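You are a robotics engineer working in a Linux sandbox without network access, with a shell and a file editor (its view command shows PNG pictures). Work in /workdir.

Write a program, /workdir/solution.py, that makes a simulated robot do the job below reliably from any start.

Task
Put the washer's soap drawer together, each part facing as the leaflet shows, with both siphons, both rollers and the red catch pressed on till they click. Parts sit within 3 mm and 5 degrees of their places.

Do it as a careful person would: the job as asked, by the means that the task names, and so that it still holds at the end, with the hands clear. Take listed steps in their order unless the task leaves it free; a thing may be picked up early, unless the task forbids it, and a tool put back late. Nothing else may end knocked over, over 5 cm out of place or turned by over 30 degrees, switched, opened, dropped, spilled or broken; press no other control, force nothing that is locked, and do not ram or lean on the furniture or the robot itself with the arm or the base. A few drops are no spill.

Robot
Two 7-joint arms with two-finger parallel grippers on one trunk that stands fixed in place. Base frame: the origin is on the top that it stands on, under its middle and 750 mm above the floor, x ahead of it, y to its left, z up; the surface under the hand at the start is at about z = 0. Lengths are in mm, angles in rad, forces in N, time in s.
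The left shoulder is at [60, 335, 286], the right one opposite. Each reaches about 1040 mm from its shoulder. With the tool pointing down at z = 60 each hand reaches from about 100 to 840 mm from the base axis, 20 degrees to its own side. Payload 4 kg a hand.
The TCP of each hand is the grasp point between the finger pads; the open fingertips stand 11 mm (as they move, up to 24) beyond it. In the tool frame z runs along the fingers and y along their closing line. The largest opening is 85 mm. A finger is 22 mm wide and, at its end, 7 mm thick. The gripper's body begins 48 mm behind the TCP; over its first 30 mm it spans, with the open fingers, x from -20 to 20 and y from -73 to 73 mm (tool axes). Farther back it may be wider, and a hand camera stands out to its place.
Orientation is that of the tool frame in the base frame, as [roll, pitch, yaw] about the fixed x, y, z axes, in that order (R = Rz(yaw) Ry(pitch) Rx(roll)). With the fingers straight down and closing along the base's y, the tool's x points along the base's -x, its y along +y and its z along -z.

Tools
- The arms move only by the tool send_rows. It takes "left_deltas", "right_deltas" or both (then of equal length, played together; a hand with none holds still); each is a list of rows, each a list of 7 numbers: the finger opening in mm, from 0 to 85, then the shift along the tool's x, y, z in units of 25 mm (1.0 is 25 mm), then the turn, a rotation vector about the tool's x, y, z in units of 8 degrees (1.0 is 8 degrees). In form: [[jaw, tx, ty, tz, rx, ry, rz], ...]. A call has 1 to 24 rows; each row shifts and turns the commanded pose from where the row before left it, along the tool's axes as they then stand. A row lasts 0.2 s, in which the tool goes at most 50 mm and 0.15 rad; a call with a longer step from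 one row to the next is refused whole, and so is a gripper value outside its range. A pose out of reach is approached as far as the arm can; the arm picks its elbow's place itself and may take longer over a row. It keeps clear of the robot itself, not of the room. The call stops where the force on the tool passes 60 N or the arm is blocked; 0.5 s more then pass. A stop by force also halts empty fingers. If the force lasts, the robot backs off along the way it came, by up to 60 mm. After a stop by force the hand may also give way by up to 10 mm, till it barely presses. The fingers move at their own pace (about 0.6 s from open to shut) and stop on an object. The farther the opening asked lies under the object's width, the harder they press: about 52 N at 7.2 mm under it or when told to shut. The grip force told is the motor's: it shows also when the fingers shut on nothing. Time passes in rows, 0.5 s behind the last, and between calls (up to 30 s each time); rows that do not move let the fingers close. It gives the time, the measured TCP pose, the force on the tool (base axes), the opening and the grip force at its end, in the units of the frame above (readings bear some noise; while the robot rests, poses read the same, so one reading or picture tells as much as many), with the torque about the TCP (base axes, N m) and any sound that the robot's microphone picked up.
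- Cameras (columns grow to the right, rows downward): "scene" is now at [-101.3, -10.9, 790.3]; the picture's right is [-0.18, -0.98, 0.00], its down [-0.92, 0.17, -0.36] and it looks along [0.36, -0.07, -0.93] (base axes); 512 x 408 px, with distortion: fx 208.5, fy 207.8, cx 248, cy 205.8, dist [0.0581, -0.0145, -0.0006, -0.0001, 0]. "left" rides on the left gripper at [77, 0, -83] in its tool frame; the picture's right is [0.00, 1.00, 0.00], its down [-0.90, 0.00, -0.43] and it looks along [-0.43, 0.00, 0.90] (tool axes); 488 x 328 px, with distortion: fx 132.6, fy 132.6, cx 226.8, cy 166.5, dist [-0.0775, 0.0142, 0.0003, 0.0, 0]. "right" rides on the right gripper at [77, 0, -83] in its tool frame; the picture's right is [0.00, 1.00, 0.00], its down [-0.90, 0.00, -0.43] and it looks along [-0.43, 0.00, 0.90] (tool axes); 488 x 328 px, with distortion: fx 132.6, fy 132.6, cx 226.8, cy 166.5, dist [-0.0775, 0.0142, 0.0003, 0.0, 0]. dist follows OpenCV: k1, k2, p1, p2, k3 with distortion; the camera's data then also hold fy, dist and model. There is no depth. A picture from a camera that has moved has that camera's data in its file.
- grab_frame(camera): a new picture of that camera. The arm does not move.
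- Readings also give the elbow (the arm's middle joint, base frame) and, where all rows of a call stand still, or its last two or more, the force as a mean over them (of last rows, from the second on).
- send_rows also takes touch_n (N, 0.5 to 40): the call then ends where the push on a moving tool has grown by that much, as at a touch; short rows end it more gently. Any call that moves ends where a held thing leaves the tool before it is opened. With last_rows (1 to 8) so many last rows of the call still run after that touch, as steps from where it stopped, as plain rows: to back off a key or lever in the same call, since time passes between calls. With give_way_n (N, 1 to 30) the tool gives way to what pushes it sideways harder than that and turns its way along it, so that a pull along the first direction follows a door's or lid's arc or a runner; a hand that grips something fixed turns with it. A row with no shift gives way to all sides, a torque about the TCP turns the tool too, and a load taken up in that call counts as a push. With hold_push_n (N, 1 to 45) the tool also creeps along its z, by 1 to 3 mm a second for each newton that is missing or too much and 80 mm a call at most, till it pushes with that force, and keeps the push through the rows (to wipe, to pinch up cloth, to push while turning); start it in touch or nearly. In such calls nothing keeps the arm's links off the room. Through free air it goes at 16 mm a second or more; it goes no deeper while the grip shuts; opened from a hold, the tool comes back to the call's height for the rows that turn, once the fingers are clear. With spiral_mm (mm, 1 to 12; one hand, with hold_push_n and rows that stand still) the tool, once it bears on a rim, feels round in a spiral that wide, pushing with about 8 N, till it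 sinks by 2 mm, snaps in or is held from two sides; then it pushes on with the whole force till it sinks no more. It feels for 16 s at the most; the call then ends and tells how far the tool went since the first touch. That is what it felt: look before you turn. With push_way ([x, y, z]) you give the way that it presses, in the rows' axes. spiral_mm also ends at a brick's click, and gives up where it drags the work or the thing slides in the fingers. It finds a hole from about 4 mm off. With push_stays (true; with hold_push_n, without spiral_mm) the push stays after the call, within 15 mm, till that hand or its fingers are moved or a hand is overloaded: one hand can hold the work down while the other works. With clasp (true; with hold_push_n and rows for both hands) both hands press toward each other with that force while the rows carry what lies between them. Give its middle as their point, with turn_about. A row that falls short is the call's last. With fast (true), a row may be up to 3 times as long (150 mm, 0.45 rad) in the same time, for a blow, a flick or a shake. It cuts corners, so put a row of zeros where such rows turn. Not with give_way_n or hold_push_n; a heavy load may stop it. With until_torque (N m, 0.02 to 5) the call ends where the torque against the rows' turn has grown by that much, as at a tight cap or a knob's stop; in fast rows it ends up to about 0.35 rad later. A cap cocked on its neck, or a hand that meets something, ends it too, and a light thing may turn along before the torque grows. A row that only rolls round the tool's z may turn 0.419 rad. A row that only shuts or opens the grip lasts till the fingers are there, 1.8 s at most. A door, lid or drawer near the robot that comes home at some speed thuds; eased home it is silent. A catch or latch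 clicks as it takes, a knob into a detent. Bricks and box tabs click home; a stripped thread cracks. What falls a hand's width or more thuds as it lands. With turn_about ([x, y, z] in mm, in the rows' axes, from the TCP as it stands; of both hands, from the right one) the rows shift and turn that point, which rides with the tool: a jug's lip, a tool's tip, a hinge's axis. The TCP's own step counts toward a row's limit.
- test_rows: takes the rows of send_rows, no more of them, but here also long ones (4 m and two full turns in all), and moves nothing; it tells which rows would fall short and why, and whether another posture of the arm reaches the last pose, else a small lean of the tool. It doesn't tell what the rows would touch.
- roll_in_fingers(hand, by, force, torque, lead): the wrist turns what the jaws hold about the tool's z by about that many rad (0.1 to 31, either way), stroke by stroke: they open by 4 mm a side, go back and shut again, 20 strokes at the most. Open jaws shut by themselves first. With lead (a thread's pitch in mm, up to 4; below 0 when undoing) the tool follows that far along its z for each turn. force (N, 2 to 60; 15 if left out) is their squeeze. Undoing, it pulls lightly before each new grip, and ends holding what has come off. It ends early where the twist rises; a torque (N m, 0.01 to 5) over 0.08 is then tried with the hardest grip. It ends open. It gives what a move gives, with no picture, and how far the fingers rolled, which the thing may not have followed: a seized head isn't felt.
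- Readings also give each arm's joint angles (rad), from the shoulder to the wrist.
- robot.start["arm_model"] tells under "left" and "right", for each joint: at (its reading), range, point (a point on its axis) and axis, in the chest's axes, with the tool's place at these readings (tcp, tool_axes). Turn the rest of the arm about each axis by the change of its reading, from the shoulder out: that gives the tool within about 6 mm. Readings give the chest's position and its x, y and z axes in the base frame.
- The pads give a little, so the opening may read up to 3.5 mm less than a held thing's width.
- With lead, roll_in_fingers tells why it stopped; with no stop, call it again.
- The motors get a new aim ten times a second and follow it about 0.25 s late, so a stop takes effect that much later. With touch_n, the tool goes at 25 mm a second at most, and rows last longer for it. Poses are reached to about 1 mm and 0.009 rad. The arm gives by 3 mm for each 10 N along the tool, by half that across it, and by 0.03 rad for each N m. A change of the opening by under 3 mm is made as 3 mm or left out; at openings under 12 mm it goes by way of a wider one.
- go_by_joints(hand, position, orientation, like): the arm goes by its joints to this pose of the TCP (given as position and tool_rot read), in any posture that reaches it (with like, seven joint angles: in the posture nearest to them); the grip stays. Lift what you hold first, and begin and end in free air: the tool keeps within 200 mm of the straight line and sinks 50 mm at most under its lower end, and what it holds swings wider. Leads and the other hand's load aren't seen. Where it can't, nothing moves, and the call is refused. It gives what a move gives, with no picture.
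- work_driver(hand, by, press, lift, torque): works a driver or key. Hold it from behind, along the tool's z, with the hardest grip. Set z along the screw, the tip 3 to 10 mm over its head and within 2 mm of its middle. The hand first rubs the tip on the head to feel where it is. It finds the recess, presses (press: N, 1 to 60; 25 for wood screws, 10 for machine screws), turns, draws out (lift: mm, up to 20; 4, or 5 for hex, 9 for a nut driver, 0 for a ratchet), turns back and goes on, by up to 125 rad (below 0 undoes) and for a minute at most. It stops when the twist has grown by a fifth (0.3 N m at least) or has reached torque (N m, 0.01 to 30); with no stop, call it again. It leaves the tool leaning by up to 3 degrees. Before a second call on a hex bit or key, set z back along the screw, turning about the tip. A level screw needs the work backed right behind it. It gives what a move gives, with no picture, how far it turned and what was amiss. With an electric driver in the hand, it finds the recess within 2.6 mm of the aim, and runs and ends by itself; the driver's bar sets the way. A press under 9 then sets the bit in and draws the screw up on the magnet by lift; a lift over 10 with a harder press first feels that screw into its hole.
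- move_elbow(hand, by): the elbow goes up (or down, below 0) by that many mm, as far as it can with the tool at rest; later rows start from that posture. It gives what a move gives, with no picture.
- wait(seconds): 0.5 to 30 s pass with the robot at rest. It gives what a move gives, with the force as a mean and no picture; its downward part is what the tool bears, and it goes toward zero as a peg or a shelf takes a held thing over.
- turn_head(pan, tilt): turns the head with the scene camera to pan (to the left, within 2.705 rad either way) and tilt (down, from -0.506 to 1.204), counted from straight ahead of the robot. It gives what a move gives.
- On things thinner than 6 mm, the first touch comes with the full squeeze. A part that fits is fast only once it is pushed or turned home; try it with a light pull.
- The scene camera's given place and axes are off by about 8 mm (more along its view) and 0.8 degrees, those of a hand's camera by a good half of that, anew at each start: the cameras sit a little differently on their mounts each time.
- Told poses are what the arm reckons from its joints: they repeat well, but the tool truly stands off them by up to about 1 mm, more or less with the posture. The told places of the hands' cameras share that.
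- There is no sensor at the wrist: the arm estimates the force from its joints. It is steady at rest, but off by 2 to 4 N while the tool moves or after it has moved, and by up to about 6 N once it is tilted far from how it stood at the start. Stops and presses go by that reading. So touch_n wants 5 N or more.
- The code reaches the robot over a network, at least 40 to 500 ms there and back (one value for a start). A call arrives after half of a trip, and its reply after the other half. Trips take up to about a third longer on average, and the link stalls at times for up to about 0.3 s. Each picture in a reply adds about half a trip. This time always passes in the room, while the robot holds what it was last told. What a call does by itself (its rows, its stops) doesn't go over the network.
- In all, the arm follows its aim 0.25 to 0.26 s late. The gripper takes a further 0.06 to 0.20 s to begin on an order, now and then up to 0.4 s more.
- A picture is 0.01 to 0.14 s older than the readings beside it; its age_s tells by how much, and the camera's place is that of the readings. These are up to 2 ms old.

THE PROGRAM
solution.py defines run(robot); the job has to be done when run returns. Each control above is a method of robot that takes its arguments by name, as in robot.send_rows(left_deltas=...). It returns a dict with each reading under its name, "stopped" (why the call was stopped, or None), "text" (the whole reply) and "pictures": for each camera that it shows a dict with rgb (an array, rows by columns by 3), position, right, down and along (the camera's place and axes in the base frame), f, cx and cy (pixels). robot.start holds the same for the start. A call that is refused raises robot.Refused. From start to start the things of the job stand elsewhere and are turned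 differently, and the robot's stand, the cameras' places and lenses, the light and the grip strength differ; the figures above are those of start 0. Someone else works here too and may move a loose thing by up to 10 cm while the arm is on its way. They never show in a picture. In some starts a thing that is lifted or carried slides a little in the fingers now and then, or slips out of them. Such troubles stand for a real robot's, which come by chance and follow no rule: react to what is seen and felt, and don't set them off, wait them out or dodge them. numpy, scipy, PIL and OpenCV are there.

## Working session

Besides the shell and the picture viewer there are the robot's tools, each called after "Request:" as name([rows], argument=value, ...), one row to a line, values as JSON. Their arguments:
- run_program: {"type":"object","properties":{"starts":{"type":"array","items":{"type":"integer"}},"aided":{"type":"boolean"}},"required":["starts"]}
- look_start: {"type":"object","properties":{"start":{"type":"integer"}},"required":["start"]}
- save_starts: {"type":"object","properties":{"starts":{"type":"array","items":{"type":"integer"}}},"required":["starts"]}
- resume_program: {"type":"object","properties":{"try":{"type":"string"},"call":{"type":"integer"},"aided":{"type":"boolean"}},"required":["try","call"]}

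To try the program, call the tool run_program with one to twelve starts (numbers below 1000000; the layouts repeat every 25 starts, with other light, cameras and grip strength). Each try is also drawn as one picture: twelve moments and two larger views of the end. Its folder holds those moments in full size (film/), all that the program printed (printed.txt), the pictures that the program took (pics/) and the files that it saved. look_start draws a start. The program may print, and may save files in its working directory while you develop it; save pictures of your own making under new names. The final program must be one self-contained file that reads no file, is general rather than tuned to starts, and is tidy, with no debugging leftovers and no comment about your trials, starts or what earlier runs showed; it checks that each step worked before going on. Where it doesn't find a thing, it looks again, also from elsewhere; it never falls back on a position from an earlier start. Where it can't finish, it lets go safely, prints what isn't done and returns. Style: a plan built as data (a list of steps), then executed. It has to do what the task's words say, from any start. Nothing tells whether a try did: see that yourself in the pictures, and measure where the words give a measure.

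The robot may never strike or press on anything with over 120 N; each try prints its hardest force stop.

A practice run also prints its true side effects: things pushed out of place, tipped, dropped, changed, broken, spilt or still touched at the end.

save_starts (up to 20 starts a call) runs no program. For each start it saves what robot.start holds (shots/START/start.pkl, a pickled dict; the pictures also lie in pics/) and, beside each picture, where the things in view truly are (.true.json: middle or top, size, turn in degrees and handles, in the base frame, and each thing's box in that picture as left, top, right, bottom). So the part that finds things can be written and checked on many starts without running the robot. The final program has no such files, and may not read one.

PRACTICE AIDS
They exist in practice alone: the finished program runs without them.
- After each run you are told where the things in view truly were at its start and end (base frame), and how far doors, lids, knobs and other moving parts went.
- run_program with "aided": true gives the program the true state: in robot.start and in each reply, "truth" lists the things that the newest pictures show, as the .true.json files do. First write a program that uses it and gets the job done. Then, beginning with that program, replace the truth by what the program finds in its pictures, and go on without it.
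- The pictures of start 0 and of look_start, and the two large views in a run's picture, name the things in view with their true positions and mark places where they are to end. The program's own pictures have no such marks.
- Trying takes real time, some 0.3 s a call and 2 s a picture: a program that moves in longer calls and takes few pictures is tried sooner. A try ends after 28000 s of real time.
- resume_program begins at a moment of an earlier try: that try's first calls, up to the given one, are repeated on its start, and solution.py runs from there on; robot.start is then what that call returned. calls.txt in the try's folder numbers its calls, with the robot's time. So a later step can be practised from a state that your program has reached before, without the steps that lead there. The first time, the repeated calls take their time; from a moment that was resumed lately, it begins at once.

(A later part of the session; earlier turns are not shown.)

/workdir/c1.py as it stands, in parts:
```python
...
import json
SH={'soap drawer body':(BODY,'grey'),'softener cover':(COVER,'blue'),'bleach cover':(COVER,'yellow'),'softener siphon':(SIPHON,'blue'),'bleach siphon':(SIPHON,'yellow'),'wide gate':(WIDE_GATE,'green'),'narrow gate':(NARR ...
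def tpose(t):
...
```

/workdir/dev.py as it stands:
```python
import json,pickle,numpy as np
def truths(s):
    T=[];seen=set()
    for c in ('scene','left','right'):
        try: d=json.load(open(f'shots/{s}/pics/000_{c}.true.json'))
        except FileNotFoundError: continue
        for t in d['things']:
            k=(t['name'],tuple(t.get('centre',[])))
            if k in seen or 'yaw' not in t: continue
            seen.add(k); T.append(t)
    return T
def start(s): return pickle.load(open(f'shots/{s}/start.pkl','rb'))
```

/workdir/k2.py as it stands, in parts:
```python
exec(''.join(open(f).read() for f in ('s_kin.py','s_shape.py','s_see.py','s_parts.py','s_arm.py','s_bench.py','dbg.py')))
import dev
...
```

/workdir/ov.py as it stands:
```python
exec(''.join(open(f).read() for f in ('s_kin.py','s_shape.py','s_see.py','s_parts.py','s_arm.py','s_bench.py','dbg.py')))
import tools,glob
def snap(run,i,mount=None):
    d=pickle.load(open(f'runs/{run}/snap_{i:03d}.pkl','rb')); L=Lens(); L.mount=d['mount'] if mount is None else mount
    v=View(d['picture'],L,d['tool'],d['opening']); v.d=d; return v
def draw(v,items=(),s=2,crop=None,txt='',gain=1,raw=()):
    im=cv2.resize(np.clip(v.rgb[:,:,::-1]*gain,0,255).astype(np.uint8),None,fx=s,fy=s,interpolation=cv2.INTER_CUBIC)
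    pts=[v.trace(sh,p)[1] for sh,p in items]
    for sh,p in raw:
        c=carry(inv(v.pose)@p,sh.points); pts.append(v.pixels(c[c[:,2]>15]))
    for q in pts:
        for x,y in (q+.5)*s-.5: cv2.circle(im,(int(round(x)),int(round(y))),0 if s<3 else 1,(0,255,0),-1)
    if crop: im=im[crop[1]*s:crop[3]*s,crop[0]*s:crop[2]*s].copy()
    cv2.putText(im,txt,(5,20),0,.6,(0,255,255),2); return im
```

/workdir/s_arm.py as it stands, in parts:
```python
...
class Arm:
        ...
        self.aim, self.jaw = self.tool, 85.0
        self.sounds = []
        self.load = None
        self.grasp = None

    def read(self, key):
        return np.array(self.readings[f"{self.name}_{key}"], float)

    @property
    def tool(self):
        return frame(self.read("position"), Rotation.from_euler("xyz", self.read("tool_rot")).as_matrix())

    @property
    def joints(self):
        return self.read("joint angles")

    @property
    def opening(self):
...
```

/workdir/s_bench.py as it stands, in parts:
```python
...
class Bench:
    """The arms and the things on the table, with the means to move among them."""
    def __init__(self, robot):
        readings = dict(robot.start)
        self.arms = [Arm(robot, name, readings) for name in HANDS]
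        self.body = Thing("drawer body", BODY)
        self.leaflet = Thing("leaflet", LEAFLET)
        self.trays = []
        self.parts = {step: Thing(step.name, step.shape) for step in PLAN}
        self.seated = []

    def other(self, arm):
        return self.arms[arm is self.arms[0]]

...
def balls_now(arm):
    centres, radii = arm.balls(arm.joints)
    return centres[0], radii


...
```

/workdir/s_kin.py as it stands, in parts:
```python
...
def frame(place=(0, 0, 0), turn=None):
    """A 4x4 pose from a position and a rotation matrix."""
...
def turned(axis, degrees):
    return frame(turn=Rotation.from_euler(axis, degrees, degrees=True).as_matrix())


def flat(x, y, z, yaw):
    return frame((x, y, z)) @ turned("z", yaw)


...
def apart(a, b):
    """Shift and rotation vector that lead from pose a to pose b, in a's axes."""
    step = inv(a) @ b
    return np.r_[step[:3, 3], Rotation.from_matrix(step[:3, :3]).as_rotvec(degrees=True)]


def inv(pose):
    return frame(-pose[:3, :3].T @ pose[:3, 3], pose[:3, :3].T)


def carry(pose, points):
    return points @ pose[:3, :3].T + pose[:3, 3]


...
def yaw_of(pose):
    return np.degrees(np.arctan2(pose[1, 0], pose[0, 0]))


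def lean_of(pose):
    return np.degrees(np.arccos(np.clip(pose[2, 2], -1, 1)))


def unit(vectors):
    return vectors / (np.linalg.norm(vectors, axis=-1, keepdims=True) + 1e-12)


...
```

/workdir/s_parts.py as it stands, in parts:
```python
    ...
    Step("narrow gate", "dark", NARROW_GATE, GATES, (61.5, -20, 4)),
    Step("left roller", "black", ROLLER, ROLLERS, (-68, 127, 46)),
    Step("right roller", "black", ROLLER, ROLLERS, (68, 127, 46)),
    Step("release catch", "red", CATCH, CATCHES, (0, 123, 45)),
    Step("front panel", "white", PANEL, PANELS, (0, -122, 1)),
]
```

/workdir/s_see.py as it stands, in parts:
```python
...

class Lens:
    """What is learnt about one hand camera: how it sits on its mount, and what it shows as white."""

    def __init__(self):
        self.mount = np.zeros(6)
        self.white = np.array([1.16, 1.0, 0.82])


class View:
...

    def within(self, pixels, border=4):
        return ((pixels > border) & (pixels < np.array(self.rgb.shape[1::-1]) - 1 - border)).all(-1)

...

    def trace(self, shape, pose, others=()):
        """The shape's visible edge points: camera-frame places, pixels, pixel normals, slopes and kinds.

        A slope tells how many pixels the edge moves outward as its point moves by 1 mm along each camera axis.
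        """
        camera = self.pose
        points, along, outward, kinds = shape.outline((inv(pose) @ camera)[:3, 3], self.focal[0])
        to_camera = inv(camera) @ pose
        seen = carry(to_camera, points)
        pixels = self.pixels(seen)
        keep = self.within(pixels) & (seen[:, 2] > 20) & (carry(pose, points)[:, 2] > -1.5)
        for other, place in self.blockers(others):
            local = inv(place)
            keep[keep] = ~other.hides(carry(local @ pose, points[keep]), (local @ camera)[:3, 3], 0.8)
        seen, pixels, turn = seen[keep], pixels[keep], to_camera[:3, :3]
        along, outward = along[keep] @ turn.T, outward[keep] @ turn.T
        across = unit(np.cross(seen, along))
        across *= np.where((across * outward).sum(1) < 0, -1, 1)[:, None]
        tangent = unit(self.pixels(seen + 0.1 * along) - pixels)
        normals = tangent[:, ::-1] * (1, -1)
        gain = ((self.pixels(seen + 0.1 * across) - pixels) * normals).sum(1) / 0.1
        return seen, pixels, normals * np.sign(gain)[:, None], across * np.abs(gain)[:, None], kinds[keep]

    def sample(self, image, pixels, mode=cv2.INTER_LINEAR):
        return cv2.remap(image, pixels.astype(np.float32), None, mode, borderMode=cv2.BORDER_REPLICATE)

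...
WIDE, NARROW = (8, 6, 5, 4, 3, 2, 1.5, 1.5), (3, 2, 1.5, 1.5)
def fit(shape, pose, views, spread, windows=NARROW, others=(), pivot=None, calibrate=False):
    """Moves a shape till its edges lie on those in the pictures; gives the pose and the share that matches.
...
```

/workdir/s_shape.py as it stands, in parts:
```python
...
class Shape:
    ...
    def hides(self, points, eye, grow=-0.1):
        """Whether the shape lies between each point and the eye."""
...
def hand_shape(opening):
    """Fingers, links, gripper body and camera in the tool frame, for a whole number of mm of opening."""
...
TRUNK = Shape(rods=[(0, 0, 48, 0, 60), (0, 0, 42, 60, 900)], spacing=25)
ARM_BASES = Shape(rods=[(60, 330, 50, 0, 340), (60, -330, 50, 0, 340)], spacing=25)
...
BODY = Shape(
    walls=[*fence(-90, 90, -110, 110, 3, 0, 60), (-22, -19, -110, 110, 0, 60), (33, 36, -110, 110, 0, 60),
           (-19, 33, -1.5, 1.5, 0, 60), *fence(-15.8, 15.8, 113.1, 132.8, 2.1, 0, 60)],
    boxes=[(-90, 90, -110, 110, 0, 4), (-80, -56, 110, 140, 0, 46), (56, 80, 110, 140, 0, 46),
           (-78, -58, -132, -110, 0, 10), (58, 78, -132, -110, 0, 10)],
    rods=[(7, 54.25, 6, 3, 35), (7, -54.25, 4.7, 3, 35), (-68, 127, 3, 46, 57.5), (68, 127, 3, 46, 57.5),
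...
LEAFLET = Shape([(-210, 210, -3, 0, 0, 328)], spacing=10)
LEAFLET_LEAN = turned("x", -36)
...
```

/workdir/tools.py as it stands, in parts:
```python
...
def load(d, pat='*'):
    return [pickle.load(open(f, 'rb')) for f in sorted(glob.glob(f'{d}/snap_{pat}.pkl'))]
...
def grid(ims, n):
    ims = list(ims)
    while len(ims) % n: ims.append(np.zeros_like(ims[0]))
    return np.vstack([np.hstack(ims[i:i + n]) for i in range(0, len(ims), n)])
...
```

```bash
cd /workdir && cat > c3.py <<'E'
import pickle,numpy as np,cv2
np.set_printoptions(suppress=True,precision=2,linewidth=170)
R=pickle.load(open('v/col.pkl','rb'))
def ch(c): 
    l=np.log(c+6); return np.c_[l[:,0]-l[:,1],l[:,2]-l[:,1],l.mean(1)]
C={'wood':(40,90,170),'tray':(90,140,90),'grey':(150,150,150),'paper':(200,230,240),'white':(255,255,255),'blue':(255,80,0),'yellow':(0,230,255),'red':(0,0,255),'green':(0,255,0),'dark':(255,0,255),'black':(255,255,0)}
im=np.zeros((600,1300,3),np.uint8)
rng=np.random.default_rng(0)
for n,c in C.items():
    A=[];M=[]
    for r in R:
        if n not in r or len(r[n])<8 or len(r['wood'])<20: continue
        ref=np.r_[np.median(ch(r['grip']),0)[:2],np.median(ch(r['wood'])[:,2])]
        x=ch(r[n])-ref; A.append(x[rng.integers(0,len(x),40)]); M.append(np.median(x,0))
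    A=np.concatenate(A);M=np.array(M)
    print(f'{n:7}',len(M),'med',np.median(A,0),'10%',np.percentile(A,10,0),'90%',np.percentile(A,90,0),'viewmed min',M.min(0),'max',M.max(0))
    for a,b,l in A[rng.integers(0,len(A),1500)]:
        cv2.circle(im,(int(350+a*200),int(250-b*200)),1,c,-1); cv2.circle(im,(int(1000+a*200),int(200-l*200)),1,c,-1)
cv2.imwrite('v/a.png',im)
E
python c3.py
```

```text
wood    146 med [ 0.15 -0.27  0.01] 10% [ 0.03 -0.48 -0.28] 90% [ 0.24 -0.02  0.28] viewmed min [-0.01 -0.57 -0.  ] max [0.33 0.05 0.  ]
tray    142 med [-0.22 -0.09 -0.18] 10% [-0.33 -0.29 -0.63] 90% [-0.01  0.12  0.12] viewmed min [-0.39 -0.35 -0.78] max [0.   0.25 0.23]
grey    118 med [-0.05  0.06  0.04] 10% [-0.12 -0.14 -0.55] 90% [0.05 0.2  0.46] viewmed min [-0.16 -0.24 -0.31] max [0.21 0.32 0.45]
paper   88 med [-0.02 -0.04  0.43] 10% [-0.08 -0.31 -0.19] 90% [0.11 0.08 0.65] viewmed min [-0.11 -0.39 -0.2 ] max [0.22 0.16 0.71]
white   70 med [-0.06  0.07  0.04] 10% [-0.13 -0.11 -0.43] 90% [0.02 0.18 0.46] viewmed min [-0.16 -0.26 -0.28] max [0.12 0.27 0.39]
blue    86 med [-0.52  0.6  -0.3 ] 10% [-0.71  0.35 -0.7 ] 90% [-0.28  0.77  0.11] viewmed min [-0.74  0.26 -0.75] max [-0.22  0.84  0.16]
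yellow  82 med [ 0.07 -0.83 -0.11] 10% [-0.05 -1.42 -0.58] 90% [ 0.18 -0.22  0.25] viewmed min [-0.06 -1.58 -0.58] max [ 0.26 -0.14  0.51]
red     76 med [ 0.76 -0.13 -0.55] 10% [ 0.29 -0.37 -1.  ] 90% [ 1.01  0.06 -0.22] viewmed min [ 0.26 -0.46 -0.97] max [1.   0.34 0.14]
green   67 med [-0.67 -0.   -0.44] 10% [-1.04 -0.24 -0.82] 90% [-0.23  0.19 -0.1 ] viewmed min [-1.03 -0.36 -1.  ] max [-0.15  0.33  0.02]
dark    59 med [-0.12  0.07 -0.33] 10% [-0.26 -0.16 -0.71] 90% [-0.01  0.24 -0.01] viewmed min [-0.34 -0.23 -0.86] max [0.04 0.35 0.01]
black   78 med [-0.09  0.01 -0.91] 10% [-0.2  -0.21 -1.54] 90% [ 0.02  0.2  -0.47] viewmed min [-0.29 -0.27 -1.21] max [ 0.05  0.38 -0.11]
```

View /workdir/v/a.png

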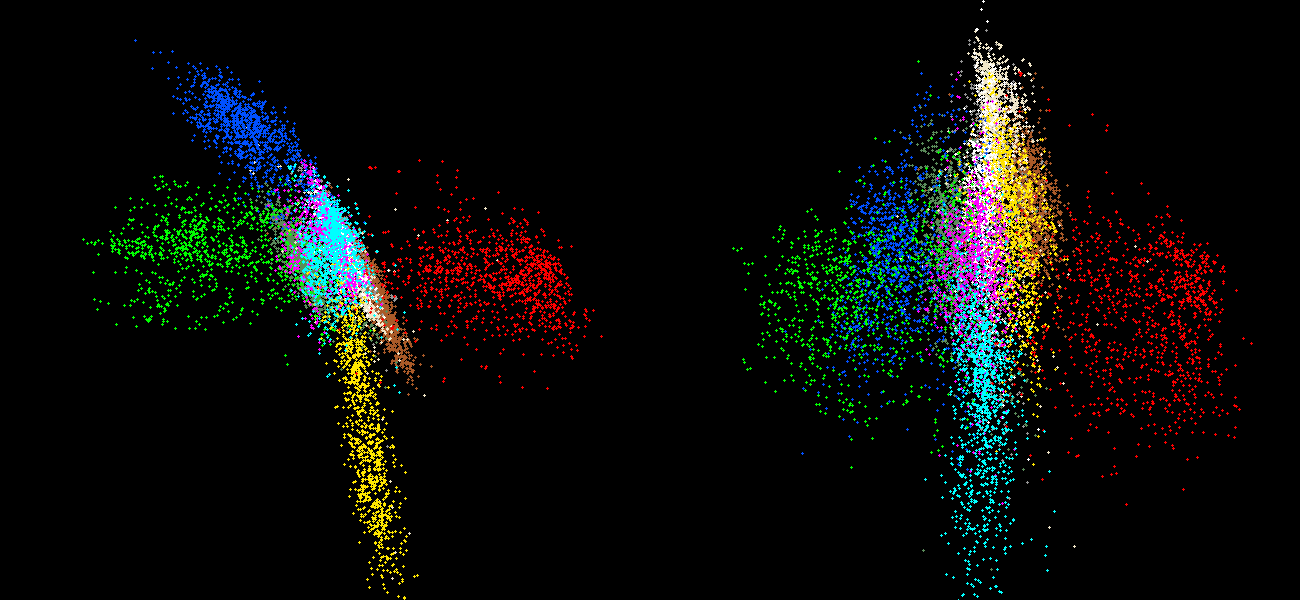

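```bash
cd /workdir && sed -i "s/ref=np.r_\[np.median(ch(r\['grip'\]),0)\[:2\],np.median(ch(r\['wood'\])\[:,2\])\]/ref=REF[r['run'],r['hand']]/" c3.py && sed -i "s/^im=np.zeros/REF={k:np.median(ch(np.concatenate([r['wood'] for r in R if (r['run'],r['hand'])==k])),0) for k in {(r['run'],r['hand']) for r in R}}\nim=np.zeros/" c3.py && python c3.py && cat > c4.py <<'E'
from ov import *
ims=[]
for run,ii in (('013_start8',(0,5,20)),('013_start6',(1,6,21)),('013_start18',(2,4,22))):
    for i in ii: ims.append(snap(run,i).rgb[:,:,::-1].astype(np.uint8))
cv2.imwrite('v/b.png',tools.grid(ims,3))
E
python c4.py
```

```text
wood    146 med [-0. -0. -0.] 10% [-0.11 -0.17 -0.3 ] 90% [0.07 0.16 0.33] viewmed min [-0.15 -0.22 -0.33] max [0.1  0.19 0.36]
tray    142 med [-0.37  0.17 -0.18] 10% [-0.49  0.01 -0.65] 90% [-0.16  0.34  0.18] viewmed min [-0.5   0.01 -0.79] max [-0.16  0.38  0.19]
grey    118 med [-0.19  0.27  0.04] 10% [-0.25  0.14 -0.58] 90% [-0.11  0.41  0.44] viewmed min [-0.29  0.09 -0.32] max [-0.08  0.45  0.38]
paper   88 med [-0.15  0.17  0.39] 10% [-0.19  0.07 -0.2 ] 90% [-0.09  0.24  0.6 ] viewmed min [-0.2   0.06 -0.03] max [-0.09  0.24  0.64]
white   70 med [-0.19  0.26 -0.  ] 10% [-0.24  0.17 -0.47] 90% [-0.14  0.34  0.41] viewmed min [-0.25  0.19 -0.37] max [-0.14  0.37  0.35]
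blue    86 med [-0.66  0.81 -0.27] 10% [-0.85  0.59 -0.71] 90% [-0.41  0.98  0.13] viewmed min [-0.87  0.49 -0.86] max [-0.28  1.03  0.31]
yellow  82 med [-0.07 -0.59 -0.08] 10% [-0.18 -1.16 -0.53] 90% [ 0.01 -0.06  0.23] viewmed min [-0.2  -1.17 -0.49] max [ 0.06 -0.07  0.31]
red     76 med [ 0.63  0.07 -0.59] 10% [ 0.14 -0.08 -1.04] 90% [ 0.88  0.25 -0.27] viewmed min [ 0.11 -0.07 -0.94] max [0.83 0.46 0.09]
green   67 med [-0.83  0.22 -0.4 ] 10% [-1.2  0.1 -0.8] 90% [-0.38  0.37 -0.11] viewmed min [-1.26  0.04 -0.94] max [-0.26  0.43  0.04]
dark    59 med [-0.26  0.3  -0.28] 10% [-0.41  0.14 -0.66] 90% [-0.17  0.48  0.05] viewmed min [-0.44  0.08 -0.84] max [-0.09  0.56  0.14]
black   78 med [-0.22  0.23 -0.96] 10% [-0.33  0.03 -1.55] 90% [-0.13  0.37 -0.52] viewmed min [-0.43  0.07 -1.36] max [-0.1   0.6  -0.16]
```

View /workdir/v/b.png

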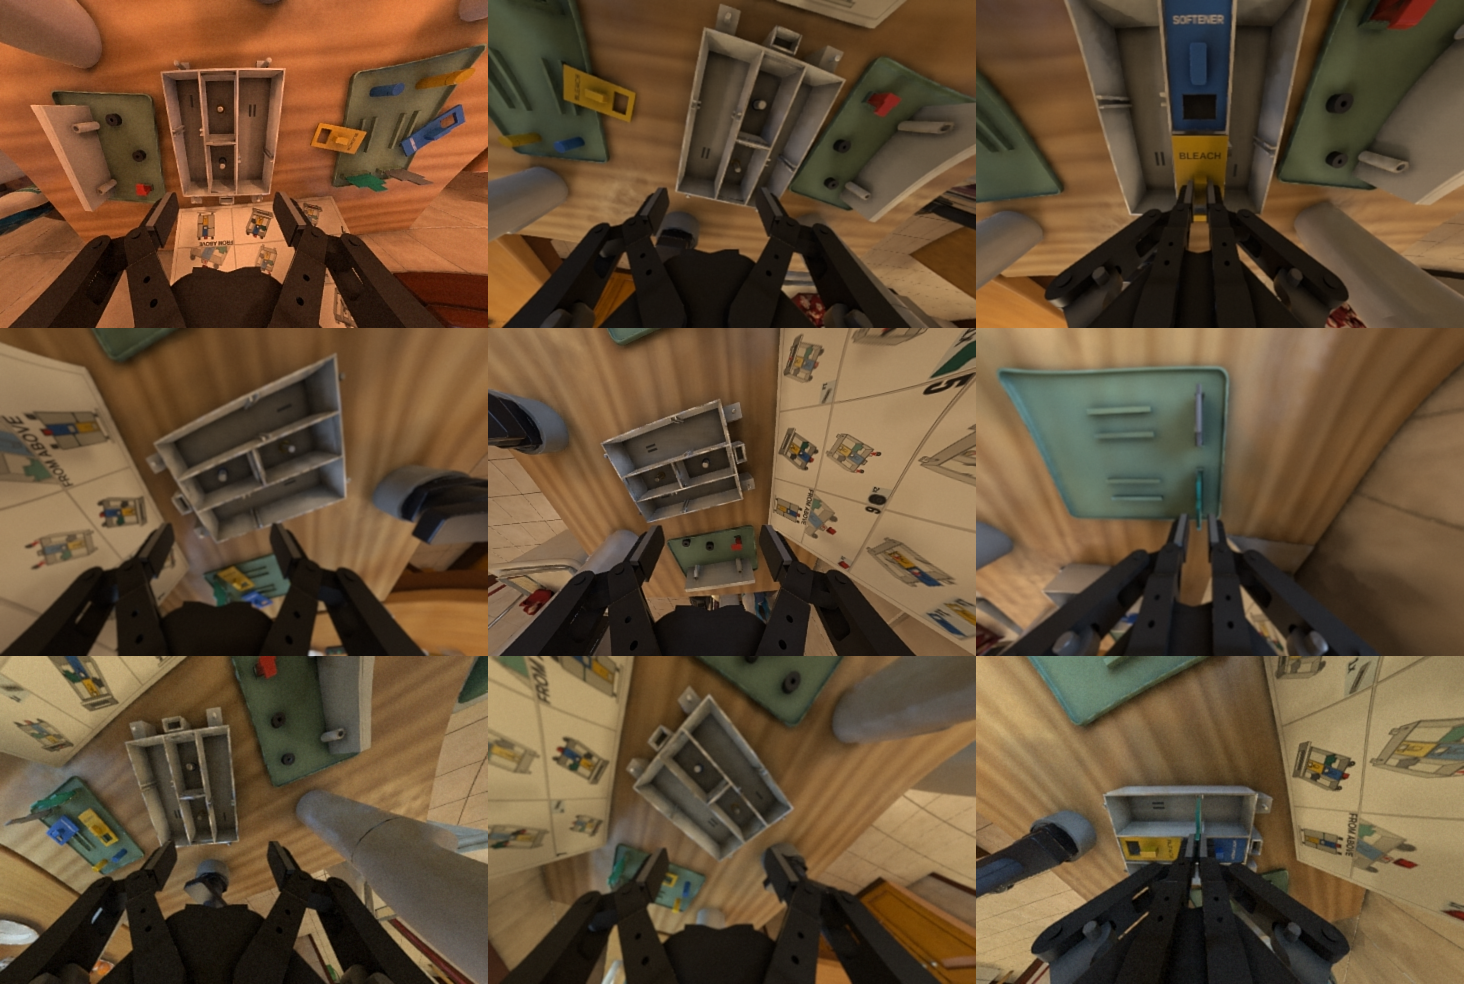

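```bash
cd /workdir && cat > c5.py <<'E'
import pickle,numpy as np
np.set_printoptions(suppress=True,precision=2,linewidth=170)
R=pickle.load(open('v/col.pkl','rb'))
T=np.array([[1,-1.45,.45],[0,-1,1],[1/3,1/3,1/3]])
def ch(c): return np.log(c+6)@T.T
REF={k:np.median(ch(np.concatenate([r['wood'] for r in R if (r['run'],r['hand'])==k])),0) for k in {(r['run'],r['hand']) for r in R}}
for n in 'wood tray grey white paper dark black blue yellow red green'.split():
    A=np.concatenate([ch(r[n])[::max(1,len(r[n])//50)]-REF[r['run'],r['hand']] for r in R if n in r and len(r[n])>25])
    print(f'{n:7}',*[np.percentile(A,p,0) for p in (7,25,50,75,93)])
E
python c5.py
```

```text
wood    [-0.05 -0.19 -0.35] [-0.02 -0.1  -0.17] [-0. -0. -0.] [0.01 0.08 0.18] [0.03 0.2  0.37]
tray    [-0.35 -0.02 -0.71] [-0.32  0.09 -0.39] [-0.29  0.17 -0.17] [-0.24  0.28  0.02] [-0.1   0.36  0.23]
grey    [-0.09  0.11 -0.73] [-0.07  0.2  -0.3 ] [-0.05  0.27  0.02] [-0.04  0.34  0.26] [-0.01  0.44  0.48]
white   [-0.11  0.15 -0.56] [-0.08  0.21 -0.23] [-0.06  0.26 -0.01] [-0.05  0.3   0.19] [-0.03  0.35  0.48]
paper   [-0.11  0.07 -0.18] [-0.08  0.12  0.29] [-0.07  0.18  0.44] [-0.06  0.21  0.55] [-0.05  0.24  0.63]
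dark    [-0.33  0.12 -0.76] [-0.18  0.24 -0.46] [-0.1   0.3  -0.28] [-0.06  0.35 -0.12] [-0.03  0.46  0.06]
black   [-0.28 -0.01 -1.62] [-0.2   0.13 -1.25] [-0.1   0.22 -0.94] [-0.04  0.31 -0.71] [-0.    0.39 -0.42]
blue    [-0.46  0.55 -0.8 ] [-0.36  0.72 -0.51] [-0.3   0.83 -0.28] [-0.22  0.91 -0.06] [-0.07  1.    0.21]
yellow  [-0.57 -1.24 -0.64] [-0.47 -0.96 -0.36] [-0.34 -0.62 -0.12] [-0.24 -0.3   0.07] [-0.13  0.02  0.28]
red     [ 0.08 -0.11 -1.09] [ 0.44 -0.   -0.85] [ 0.69  0.07 -0.59] [ 0.85  0.15 -0.39] [ 0.93  0.28 -0.24]
green   [-1.15  0.07 -0.84] [-0.94  0.15 -0.59] [-0.72  0.21 -0.4 ] [-0.43  0.28 -0.25] [-0.23  0.37 -0.02]
```

```bash
cd /workdir && python - <<'E'
s=open('s_see.py').read()
a=s.index('class Lens:'); b=s.index('    @property\n    def pose')
s=s[:a]+'''# Tint, coolness and brightness as they differ from the table's (see View.tones), and how much each varies.
COLOURS = {
    "table": ((0, 0, 0), (0.03, 0.12, 0.3)),
    "tray": ((-0.29, 0.17, -0.17), (0.06, 0.13, 0.35)),
    "grey": ((-0.055, 0.28, 0), (0.03, 0.11, 0.45)),
    "paper": ((-0.07, 0.17, 0.48), (0.03, 0.08, 0.18)),
    "slate": ((-0.07, 0.32, -0.3), (0.05, 0.12, 0.3)),
    "black": ((-0.07, 0.25, -1.15), (0.09, 0.16, 0.35)),
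    "blue": ((-0.3, 0.85, -0.3), (0.13, 0.17, 0.4)),
    "yellow": ((-0.4, -0.8, -0.1), (0.15, 0.4, 0.4)),
    "red": ((0.72, 0.07, -0.6), (0.22, 0.18, 0.4)),
    "green": ((-0.85, 0.2, -0.45), (0.22, 0.16, 0.35)),
}
TABLE = np.array([(x, y, 0.0) for x in range(20, 800, 6) for y in range(-720, 720, 6)])


class Lens:
    """What is learnt about one hand camera: how it sits on its mount, and how it shows the table."""

    def __init__(self):
        self.mount = np.zeros(6)
        self.table = np.zeros(3)

    def learn_table(self, views, others):
        """Takes the commonest tone on the table in front of the robot as the table's."""
        ground = TABLE[(np.abs(TABLE - (300, 0, 0)) < (200, 450, 1)).all(1)]
        tones = np.concatenate([view.sample(view.tones, view.project(ground[view.shows(ground, others)])[:, None])[:, 0]
                                for view in views])
        self.table = np.percentile(tones, (70, 30, 50), axis=0).diagonal()
        for _ in range(5):
            self.table = np.median(tones[unlikeness(tones - self.table, "table") < 8], 0)


def unlikeness(tones, colour):
    middle, spread = COLOURS[colour]
    return (((tones - middle) / spread) ** 2).sum(-1)


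class View:
    """One picture of a hand camera, with the hand's state and the balls that enclose the arms at that time."""

    def __init__(self, picture, lens, tool, opening, limbs):
        self.rgb = np.asarray(picture["rgb"], np.float32)
        axes = np.stack([picture["right"], picture["down"], picture["along"]], 1)
        self.told = frame(picture["position"], Rotation.from_matrix(axes).as_matrix())
        self.focal = np.array([picture["f"], picture.get("fy", picture["f"])])
        self.centre = np.array([picture["cx"], picture["cy"]])
        self.dist = np.array(picture.get("dist", np.zeros(5)), float)
        self.lens, self.tool, self.opening, self.limbs = lens, tool, opening, limbs

    @functools.cached_property
    def tones(self):
        """Each pixel's tint (green to red), coolness (yellow to blue) and brightness, as logarithms."""
        mix = np.array([[1, -1.45, 0.45], [0, -1, 1], [1 / 3, 1 / 3, 1 / 3]], np.float32)
        return np.log(cv2.GaussianBlur(self.rgb, None, 0.8) + 6) @ mix.T

    @functools.cached_property
    def rays(self):
        """The directions of every second pixel, in the camera's frame."""
        pixels = np.mgrid[:self.rgb.shape[0]:2, :self.rgb.shape[1]:2][::-1].reshape(2, -1).T
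        plain = cv2.undistortPoints(((pixels - self.centre) / self.focal)[:, None], np.eye(3), self.dist)[:, 0]
        return unit(np.c_[plain, np.ones(len(plain))])

'''+s[b:]
a=s.index('    def within('); b=s.index('    def trace(')
s=s[:a]+'''    def project(self, points):
        return self.pixels(carry(inv(self.pose), points))

    def hidden(self, points, others, grow=0.8):
        """Which points lie behind the robot or one of the other things."""
        eye = self.pose[:3, 3]
        rays, lengths = unit(points - eye), np.linalg.norm(points - eye, axis=1)

        def meets(centre, radius):
            along = rays @ (centre - eye)
            nearest = np.clip(along, 0, lengths)
            return ((centre - eye) ** 2).sum() - nearest * (2 * along - nearest) < radius ** 2

        hidden = np.zeros(len(points), bool)
        for centre, radius in self.limbs:
            hidden |= meets(centre, radius)
        for shape, pose in [(hand_shape(round(self.opening)), self.tool), (TRUNK, frame()), (ARM_BASES, frame()), *others]:
            near = ~hidden & meets(carry(pose, shape.middle), shape.radius + grow + 1)
            if near.any():
                hidden[near] = shape.hides(carry(inv(pose), points[near]), carry(inv(pose), eye), grow)
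        return hidden

    def shows(self, points, others):
        seen = carry(inv(self.pose), points)
        pixels = self.pixels(seen)
        shown = (seen[:, 2] > 20) & ((pixels > 4) & (pixels < np.array(self.rgb.shape[1::-1]) - 5)).all(1)
        shown[shown] = ~self.hidden(points[shown], others)
        return shown

    def likeness(self, colour, others):
        """A map: 1 where the colour shows, -1 on the table or a tray, 0 on the robot and the other things."""
        tones = self.tones - self.lens.table
        ground = np.min([unlikeness(tones, name) for name in ("table", "tray") if name != colour], 0)
        likeness = np.clip((np.minimum(ground, 11) - unlikeness(tones, colour)) / 4, np.where(ground < 11, -1, -0.4), 1)
        eye, rays = self.pose[:3, 3], self.rays @ self.pose[:3, :3].T
        hidden = self.hidden(eye + rays * (eye[2] / np.maximum(-rays[:, 2], 0.1))[:, None], others, 2)
        hidden = hidden.reshape((len(tones) + 1) // 2, -1).repeat(2, 0).repeat(2, 1)
        return np.float32(likeness * ~hidden[:tones.shape[0], :tones.shape[1]])

'''+s[b:]
a=s.index('        seen = carry(to_camera, points)'); b=s.index('        along, outward = along[keep]')
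s=s[:a]+'''        keep = self.shows(carry(pose, points), others) & (carry(pose, points)[:, 2] > -1.5)
        seen, turn = carry(to_camera, points[keep]), to_camera[:3, :3]
        pixels = self.pixels(seen)
'''+s[b:]
s=s.replace("        return cv2.remap(image, pixels.astype(np.float32), None, mode, borderMode=cv2.BORDER_REPLICATE)",
"        return cv2.remap(image, pixels.astype(np.float32), None, mode) if pixels.size else np.zeros((0, 1, 3))")
s+='''

def colour_match(shape, poses, maps, most=400):
    """For each pose: how many pixels speak for the shape, and how many it covers.

    Pixels of the right colour count for it inside its outline, and against it just outside.
    """
    points, normals = shape.skin
    pick = np.random.default_rng(0).permutation(len(points))[:most]
    normals = np.tile(normals[pick] * len(points) / len(pick), (2, 1))
    points = np.r_[points[pick], shape.middle + 1.2 * (points[pick] - shape.middle)]
    weights = np.repeat([2, -1.44], len(pick))
    match = size = 0
    for view, likeness in maps:
        local = np.float32(inv(view.pose) @ poses)
        seen = np.float32(points) @ local[:, :3, :3].transpose(0, 2, 1) + local[:, None, :3, 3]
        facing = -np.einsum("nij,nij->ni", np.float32(normals) @ local[:, :3, :3].transpose(0, 2, 1), seen)
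        area = np.maximum(facing, 0) * (seen[..., 2] > 20) * view.focal[0] ** 2 / np.einsum("nij,nij->ni", seen, seen) ** 1.5
        values = view.sample(likeness, view.pixels(seen))
        match = match + (area * values) @ weights
        size = size + (area * (values != 0)) @ (weights > 0)
    return match, size


def placed(shape, rests, states):
    """Poses for rows of x and y of the shape's middle, the height of its foot, its yaw and its way of resting."""
    poses = np.tile(np.eye(4), (len(states), 1, 1))
    poses[:, :3, :3] = Rotation.from_euler("z", states[:, 3], degrees=True).as_matrix()
    poses[:, :3, 3] = states[:, :3]
    centred = [frame(-np.r_[carry(rest, shape.middle)[:2], carry(rest, shape.points)[:, 2].min()]) @ rest for rest in rests]
    return poses @ np.array(centred)[states[:, 4].astype(int)]


def search(shape, maps, rests, heights, ground=TABLE, count=4):
    """The likeliest few poses of a shape that rests above the ground points, with its foot within the heights."""
    chance = np.random.default_rng(0)
    above = ground + (0, 0, np.mean(heights) + carry(rests[0], shape.middle)[2])
    votes = sum(view.sample(likeness, view.project(above)[:, None])[:, 0] for view, likeness in maps)
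    votes = np.maximum(votes, 0).astype(float) ** 2 + 1e-9
    spots = chance.choice(ground[:, :2], 1500 * len(rests), p=votes / votes.sum())
    states = np.c_[spots, chance.uniform(*heights, len(spots)), chance.uniform(0, 360, len(spots)),
                   chance.integers(len(rests), size=len(spots))]
    match = colour_match(shape, placed(shape, rests, states), maps, 60)[0]
    states = distinct(states[np.argsort(-match)], shape.radius / 3, 10 * count)
    for stride in np.geomspace(0.4, 0.04, 9):
        steps = chance.normal(size=(len(states), 14, 5)) * stride * (shape.radius / 2, shape.radius / 2, 10, 50, 0)
        steps[:, 0] = 0
        tries = states[:, None] + steps
        tries[..., 2] = np.clip(tries[..., 2], *heights)
        match = colour_match(shape, placed(shape, rests, tries.reshape(-1, 5)), maps, 200)[0].reshape(len(states), -1)
        states = tries[np.arange(len(states)), match.argmax(1)][np.argsort(-match.max(1))]
        states = distinct(states, shape.radius / 6, max(2 * count, int(0.75 * len(states))))
    return placed(shape, rests, states[:count])


def distinct(states, distance, count):
    """The first so many states that differ from those before them."""
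    keys = np.c_[states[:, :2] / distance, np.cos(np.radians(states[:, 3])) * 3, np.sin(np.radians(states[:, 3])) * 3,
                 states[:, 4] * 9]
    kept, free = [], np.ones(len(states), bool)
    while free.any() and len(kept) < count:
        kept.append(free.argmax())
        free &= np.linalg.norm(keys - keys[kept[-1]], axis=1) > 1
    return states[kept]
'''
open('s_see.py','w').write(s)
s=open('s_parts.py').read().replace('"dark"','"slate"').replace('"white"','"grey"').replace('(0, 123, 45)','(0, 123, 46)')
open('s_parts.py','w').write(s)
E
cat > ov.py <<'E'
exec(''.join(open(f).read() for f in ('s_kin.py','s_shape.py','s_see.py','s_parts.py','s_arm.py','s_bench.py')))
import tools,glob,pickle,json,time
np.set_printoptions(suppress=True,precision=2,linewidth=170)
OFF={'soap drawer body':(0,4,30),'release catch':(0,-8,15),'drawer front panel':(0,-10.5,37),'glide roller':(0,0,7),'siphon':(0,0,20),'cover':(0,0,10),'gate':(0,0,37.5)}
NM={'left roller':'glide roller','right roller':'glide roller','front panel':'drawer front panel','drawer body':'soap drawer body','leaflet':'soap drawer leaflet'}
def tp(t):
    if 'leaflet' in t['name']: return flat(*t['centre'][:2],0,t['yaw'])@frame((0,-96.5,0))@LEAFLET_LEAN
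    o=[v for k,v in OFF.items() if k in t['name']]
    o=o[0] if o else (0,0,t['centre'][2])
    return flat(*t['centre'],t['yaw'])@frame(-np.array(o,float))
def P(p): return np.r_[p[:3,3],yaw_of(p),lean_of(p)]
def snap(run,i,mount=None,lens=None):
    d=pickle.load(open(f'runs/{run}/snap_{i:03d}.pkl','rb')); L=lens or Lens()
    if lens is None: L.mount=d['mount'] if mount is None else mount; L.table=d.get('table',L.table)
    v=View(d['picture'],L,d['tool'],d['opening'],d.get('limbs',[])); v.d=d; return v
def draw(v,items=(),s=2,crop=None,txt='',gain=1,raw=()):
    im=cv2.resize(np.clip(v.rgb[:,:,::-1]*gain,0,255).astype(np.uint8),None,fx=s,fy=s,interpolation=cv2.INTER_CUBIC)
    pts=[v.trace(sh,p)[1] for sh,p in items]
    for sh,p in raw:
        c=carry(inv(v.pose)@p,sh.points); pts.append(v.pixels(c[c[:,2]>15]))
    for q in pts:
        for x,y in (q+.5)*s-.5: cv2.circle(im,(int(round(x)),int(round(y))),0 if s<3 else 1,(0,255,0),-1)
    if crop: im=im[crop[1]*s:crop[3]*s,crop[0]*s:crop[2]*s].copy()
    cv2.putText(im,txt,(5,20),0,.6,(0,255,255),2); return im
def around(v,p,r=45):
    x,y=v.project(np.asarray(p,float)); x=int(np.clip(x,r,488-r)); y=int(np.clip(y,r,328-r)); return (x-r,y-r,x+r,y+r)
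E
cat > d1.py <<'E'
from ov import *
from dev import *
import sys
class R: pass
for s in range(int(sys.argv[1]),int(sys.argv[2])):
    r=R(); r.start=start(s); b=Bench(r); T={t['name']:t for t in truths(s)}
    for arm in b.arms:
        c,rad=balls_now(b.other(arm)); c2,r2=balls_now(arm)
        v=View(r.start['pictures'][arm.name],arm.lens,arm.tool,arm.opening,[*zip(c,rad+10),*zip(c2[-8:],r2[-8:]+10)])
        arm.lens.learn_table([v],[]); out=f'{s} {arm.name[0]} {arm.lens.table}'; oth=[]
        for sh,col,rest,name in((LEAFLET,'paper',LEAFLET_LEAN,'soap drawer leaflet'),(BODY,'grey',frame(),'soap drawer body')):
            t0=time.time(); maps=[(v,v.likeness(col,oth))]
            ps=search(sh,maps,[rest],(0,0))
            res=[]
            for p in ps:
                for turn in ((0,90,180,270) if sh is BODY else (0,)):
                    q=p@turned('z',turn); q,sup=fit(sh,q,[v],np.array([20,20,5,.7,.7,20.]),(12,10)+WIDE,oth,pivot=frame(carry(q,sh.middle)))
                    m,sz=colour_match(sh,q[None],maps); res.append((sup,m[0]/max(sz[0],1),sz[0],q))
            best=max(res,key=lambda r:r[0]+.3*r[1]); e=apart(tp(T[name]),best[3])
            out+=f' | {col} sup {best[0]:.2f} col {best[1]:.2f} n {best[2]:.0f} err {np.linalg.norm(e[:3]):.0f} {np.linalg.norm(e[3:]):.0f} {time.time()-t0:.1f}s'
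            oth=[(sh,tp(T[name]))]
        print(out,flush=True)
E
export OMP_NUM_THREADS=1 OPENBLAS_NUM_THREADS=1; python d1.py 0 13 > v/o1 & python d1.py 13 25 > v/o2; wait; cat v/o1 v/o2
```

```text
0 l [ 0.1  -0.54  4.56] | paper sup 0.66 col 0.98 n 7935 err 32 1 0.2s | grey sup 0.93 col 1.23 n 4957 err 4 0 1.0s
0 r [ 0.11 -0.58  4.49] | paper sup 0.35 col 0.78 n 10484 err 131 99 0.2s | grey sup 0.88 col 1.17 n 5640 err 5 0 0.9s
1 l [ 0.12 -0.53  4.39] | paper sup 0.88 col 0.65 n 10059 err 15 1 0.2s | grey sup 0.96 col 1.45 n 4767 err 10 0 1.0s
1 r [ 0.1  -0.49  4.3 ] | paper sup 0.63 col 1.23 n 5421 err 244 115 0.2s | grey sup 0.91 col 1.43 n 5579 err 7 1 1.0s
2 l [ 0.02 -0.32  4.88] | paper sup 0.59 col 1.12 n 961 err 421 91 0.2s | grey sup 0.57 col 0.84 n 4765 err 62 1 1.0s
2 r [ 0.04 -0.29  4.83] | paper sup 0.41 col 0.07 n 6489 err 313 102 0.2s | grey sup 0.17 col 1.11 n 274 err 279 156 0.7s
3 l [ 0.1  -0.46  4.26] | paper sup 0.53 col 0.66 n 10463 err 52 1 0.2s | grey sup 0.92 col 1.33 n 6731 err 4 0 1.0s
3 r [ 0.07 -0.49  4.46] | paper sup 0.27 col 1.22 n 11392 err 163 156 0.2s | grey sup 0.87 col 1.32 n 7155 err 7 1 0.9s
4 l [ 0.08 -0.33  4.46] | paper sup 0.43 col 1.13 n 5612 err 215 124 0.2s | grey sup 0.74 col 0.28 n 4969 err 70 180 1.0s
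4 r [ 0.06 -0.39  4.27] | paper sup 0.34 col 0.54 n 10322 err 264 93 0.2s | grey sup 0.00 col 334.48 n 0 err 234 92 0.8s
5 l [ 0.1  -0.36  4.6 ] | paper sup 0.43 col 0.65 n 8662 err 181 84 0.2s | grey sup 0.91 col 1.02 n 5551 err 9 1 1.1s
5 r [ 0.07 -0.4   4.46] | paper sup 0.55 col 0.41 n 5864 err 86 11 0.2s | grey sup 0.94 col 1.19 n 5873 err 6 0 1.0s
6 l [ 0.09 -0.37  4.61] | paper sup 0.38 col 0.15 n 4883 err 176 100 0.2s | grey sup 0.90 col 1.09 n 5756 err 8 0 1.0s
6 r [ 0.09 -0.37  4.39] | paper sup 0.64 col 0.44 n 7469 err 280 87 0.2s | grey sup 0.97 col 0.72 n 6134 err 6 0 0.9s
7 l [ 0.08 -0.5   4.59] | paper sup 0.55 col 0.80 n 9923 err 54 9 0.2s | grey sup 0.95 col 1.39 n 4529 err 5 1 1.0s
7 r [ 0.13 -0.57  4.57] | paper sup 0.56 col 0.97 n 7671 err 270 105 0.2s | grey sup 0.42 col 1.09 n 5892 err 5 10 0.9s
8 l [ 0.3  -0.63  4.43] | paper sup 0.53 col 0.71 n 14090 err 256 84 0.2s | grey sup 0.67 col 1.26 n 6536 err 21 2 0.9s
8 r [ 0.11 -0.55  4.21] | paper sup 0.45 col 0.56 n 10573 err 144 180 0.2s | grey sup 0.53 col 1.26 n 5333 err 18 2 0.9s
9 l [ 0.08 -0.46  4.59] | paper sup 0.53 col 1.25 n 7279 err 17 75 0.2s | grey sup 0.93 col 1.32 n 7776 err 7 0 1.0s
9 r [ 0.06 -0.25  4.44] | paper sup 0.31 col 0.78 n 6648 err 302 146 0.2s | grey sup 0.42 col 4.70 n 57 err 325 36 0.6s
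10 l [ 0.13 -0.51  4.42] | paper sup 0.41 col 0.76 n 12566 err 243 90 0.2s | grey sup 0.93 col 1.29 n 8029 err 7 1 1.0s
10 r [ 0.11 -0.48  4.46] | paper sup 0.69 col 1.02 n 8785 err 7 3 0.2s | grey sup 0.95 col 1.31 n 5700 err 12 1 1.0s
11 l [ 0.09 -0.48  4.59] | paper sup 0.82 col 0.84 n 4754 err 19 9 0.2s | grey sup 0.98 col 1.12 n 4935 err 1 0 1.2s
11 r [ 0.12 -0.57  4.39] | paper sup 0.41 col 1.17 n 7642 err 98 76 0.2s | grey sup 0.98 col 1.25 n 6082 err 5 0 1.1s
12 l [ 0.03 -0.44  4.7 ] | paper sup 0.53 col 0.89 n 7266 err 285 104 0.3s | grey sup 0.55 col 1.18 n 6257 err 12 2 1.1s
12 r [ 0.07 -0.41  4.52] | paper sup 0.55 col 0.53 n 13612 err 270 85 0.2s | grey sup 0.92 col 0.50 n 4587 err 7 0 1.0s
13 l [ 0.1  -0.44  4.51] | paper sup 0.34 col 0.90 n 22963 err 32 10 0.2s | grey sup 0.95 col 1.27 n 4956 err 5 1 0.9s
13 r [ 0.13 -0.54  4.68] | paper sup 0.48 col 0.74 n 6336 err 84 26 0.2s | grey sup 0.92 col 1.37 n 5385 err 9 1 0.9s
14 l [ 0.06 -0.37  4.38] | paper sup 0.60 col 0.32 n 4705 err 512 94 0.2s | grey sup 0.38 col 0.62 n 3803 err 83 54 0.8s
14 r [ 0.08 -0.36  4.35] | paper sup 0.69 col 1.02 n 5969 err 448 98 0.2s | grey sup 0.43 col 0.72 n 1566 err 136 3 0.8s
15 l [ 0.13 -0.53  4.57] | paper sup 0.54 col 0.91 n 13620 err 58 2 0.2s | grey sup 0.92 col 1.31 n 4739 err 3 1 1.0s
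15 r [ 0.1  -0.57  4.45] | paper sup 0.38 col 0.74 n 7622 err 51 11 0.2s | grey sup 0.65 col 0.71 n 4217 err 49 1 0.9s
16 l [ 0.05 -0.43  4.38] | paper sup 0.53 col 0.95 n 4708 err 197 125 0.2s | grey sup 0.92 col 1.16 n 6239 err 7 1 1.0s
16 r [ 0.04 -0.42  4.34] | paper sup 0.26 col 1.34 n 7147 err 195 166 0.2s | grey sup 0.48 col 1.15 n 4556 err 33 179 0.8s
17 l [ 0.1  -0.49  4.26] | paper sup 0.43 col 0.83 n 6865 err 71 66 0.2s | grey sup 0.92 col 1.33 n 4735 err 4 0 1.0s
17 r [ 0.1  -0.5   4.34] | paper sup 0.55 col 1.07 n 8076 err 247 95 0.2s | grey sup 0.92 col 1.49 n 5783 err 4 0 1.0s
18 l [ 0.   -0.34  4.57] | paper sup 0.65 col 0.38 n 11377 err 76 177 0.2s | grey sup 0.94 col 1.23 n 5545 err 11 1 0.9s
18 r [ 0.02 -0.34  4.52] | paper sup 0.40 col 0.11 n 1240 err 661 176 0.2s | grey sup 0.34 col 0.62 n 1914 err 694 50 0.8s
19 l [ 0.04 -0.39  4.46] | paper sup 0.51 col 0.79 n 7361 err 211 135 0.2s | grey sup 0.69 col 0.79 n 4589 err 21 180 0.9s
19 r [ 0.04 -0.39  4.47] | paper sup 0.34 col 1.09 n 7126 err 75 51 0.2s | grey sup 0.60 col 0.44 n 4132 err 9 0 0.9s
20 l [ 0.06 -0.55  4.51] | paper sup 0.33 col 1.04 n 4023 err 207 118 0.2s | grey sup 0.92 col 1.39 n 5325 err 5 1 1.0s
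20 r [ 0.08 -0.5   4.55] | paper sup 0.33 col 1.33 n 8426 err 164 116 0.2s | grey sup 0.92 col 1.30 n 6988 err 10 1 1.0s
21 l [ 0.09 -0.55  4.62] | paper sup 0.51 col 0.67 n 4136 err 86 46 0.2s | grey sup 0.98 col 1.30 n 6091 err 11 0 0.9s
21 r [ 0.05 -0.57  4.67] | paper sup 0.39 col 0.99 n 7427 err 133 82 0.2s | grey sup 0.93 col 1.33 n 6839 err 7 0 1.0s
22 l [ 0.11 -0.54  4.46] | paper sup 0.54 col 1.28 n 6112 err 113 91 0.2s | grey sup 0.88 col 1.49 n 5150 err 8 1 1.0s
22 r [ 0.09 -0.52  4.47] | paper sup 0.54 col 0.45 n 11073 err 86 4 0.2s | grey sup 0.94 col 1.43 n 5090 err 4 1 0.9s
23 l [ 0.09 -0.48  4.62] | paper sup 0.40 col 0.69 n 3332 err 166 94 0.2s | grey sup 0.93 col 1.39 n 5131 err 7 0 0.9s
23 r [ 0.07 -0.55  4.65] | paper sup 0.35 col 0.66 n 6928 err 97 53 0.2s | grey sup 0.89 col 1.34 n 6980 err 7 1 1.1s
24 l [ 0.06 -0.32  4.6 ] | paper sup 0.53 col 1.17 n 4640 err 268 130 0.2s | grey sup 0.97 col 1.01 n 6568 err 2 0 1.0s
24 r [ 0.09 -0.31  4.34] | paper sup 0.32 col 0.73 n 5362 err 31 24 0.2s | grey sup 0.38 col 2.09 n 635 err 316 60 0.7s
```

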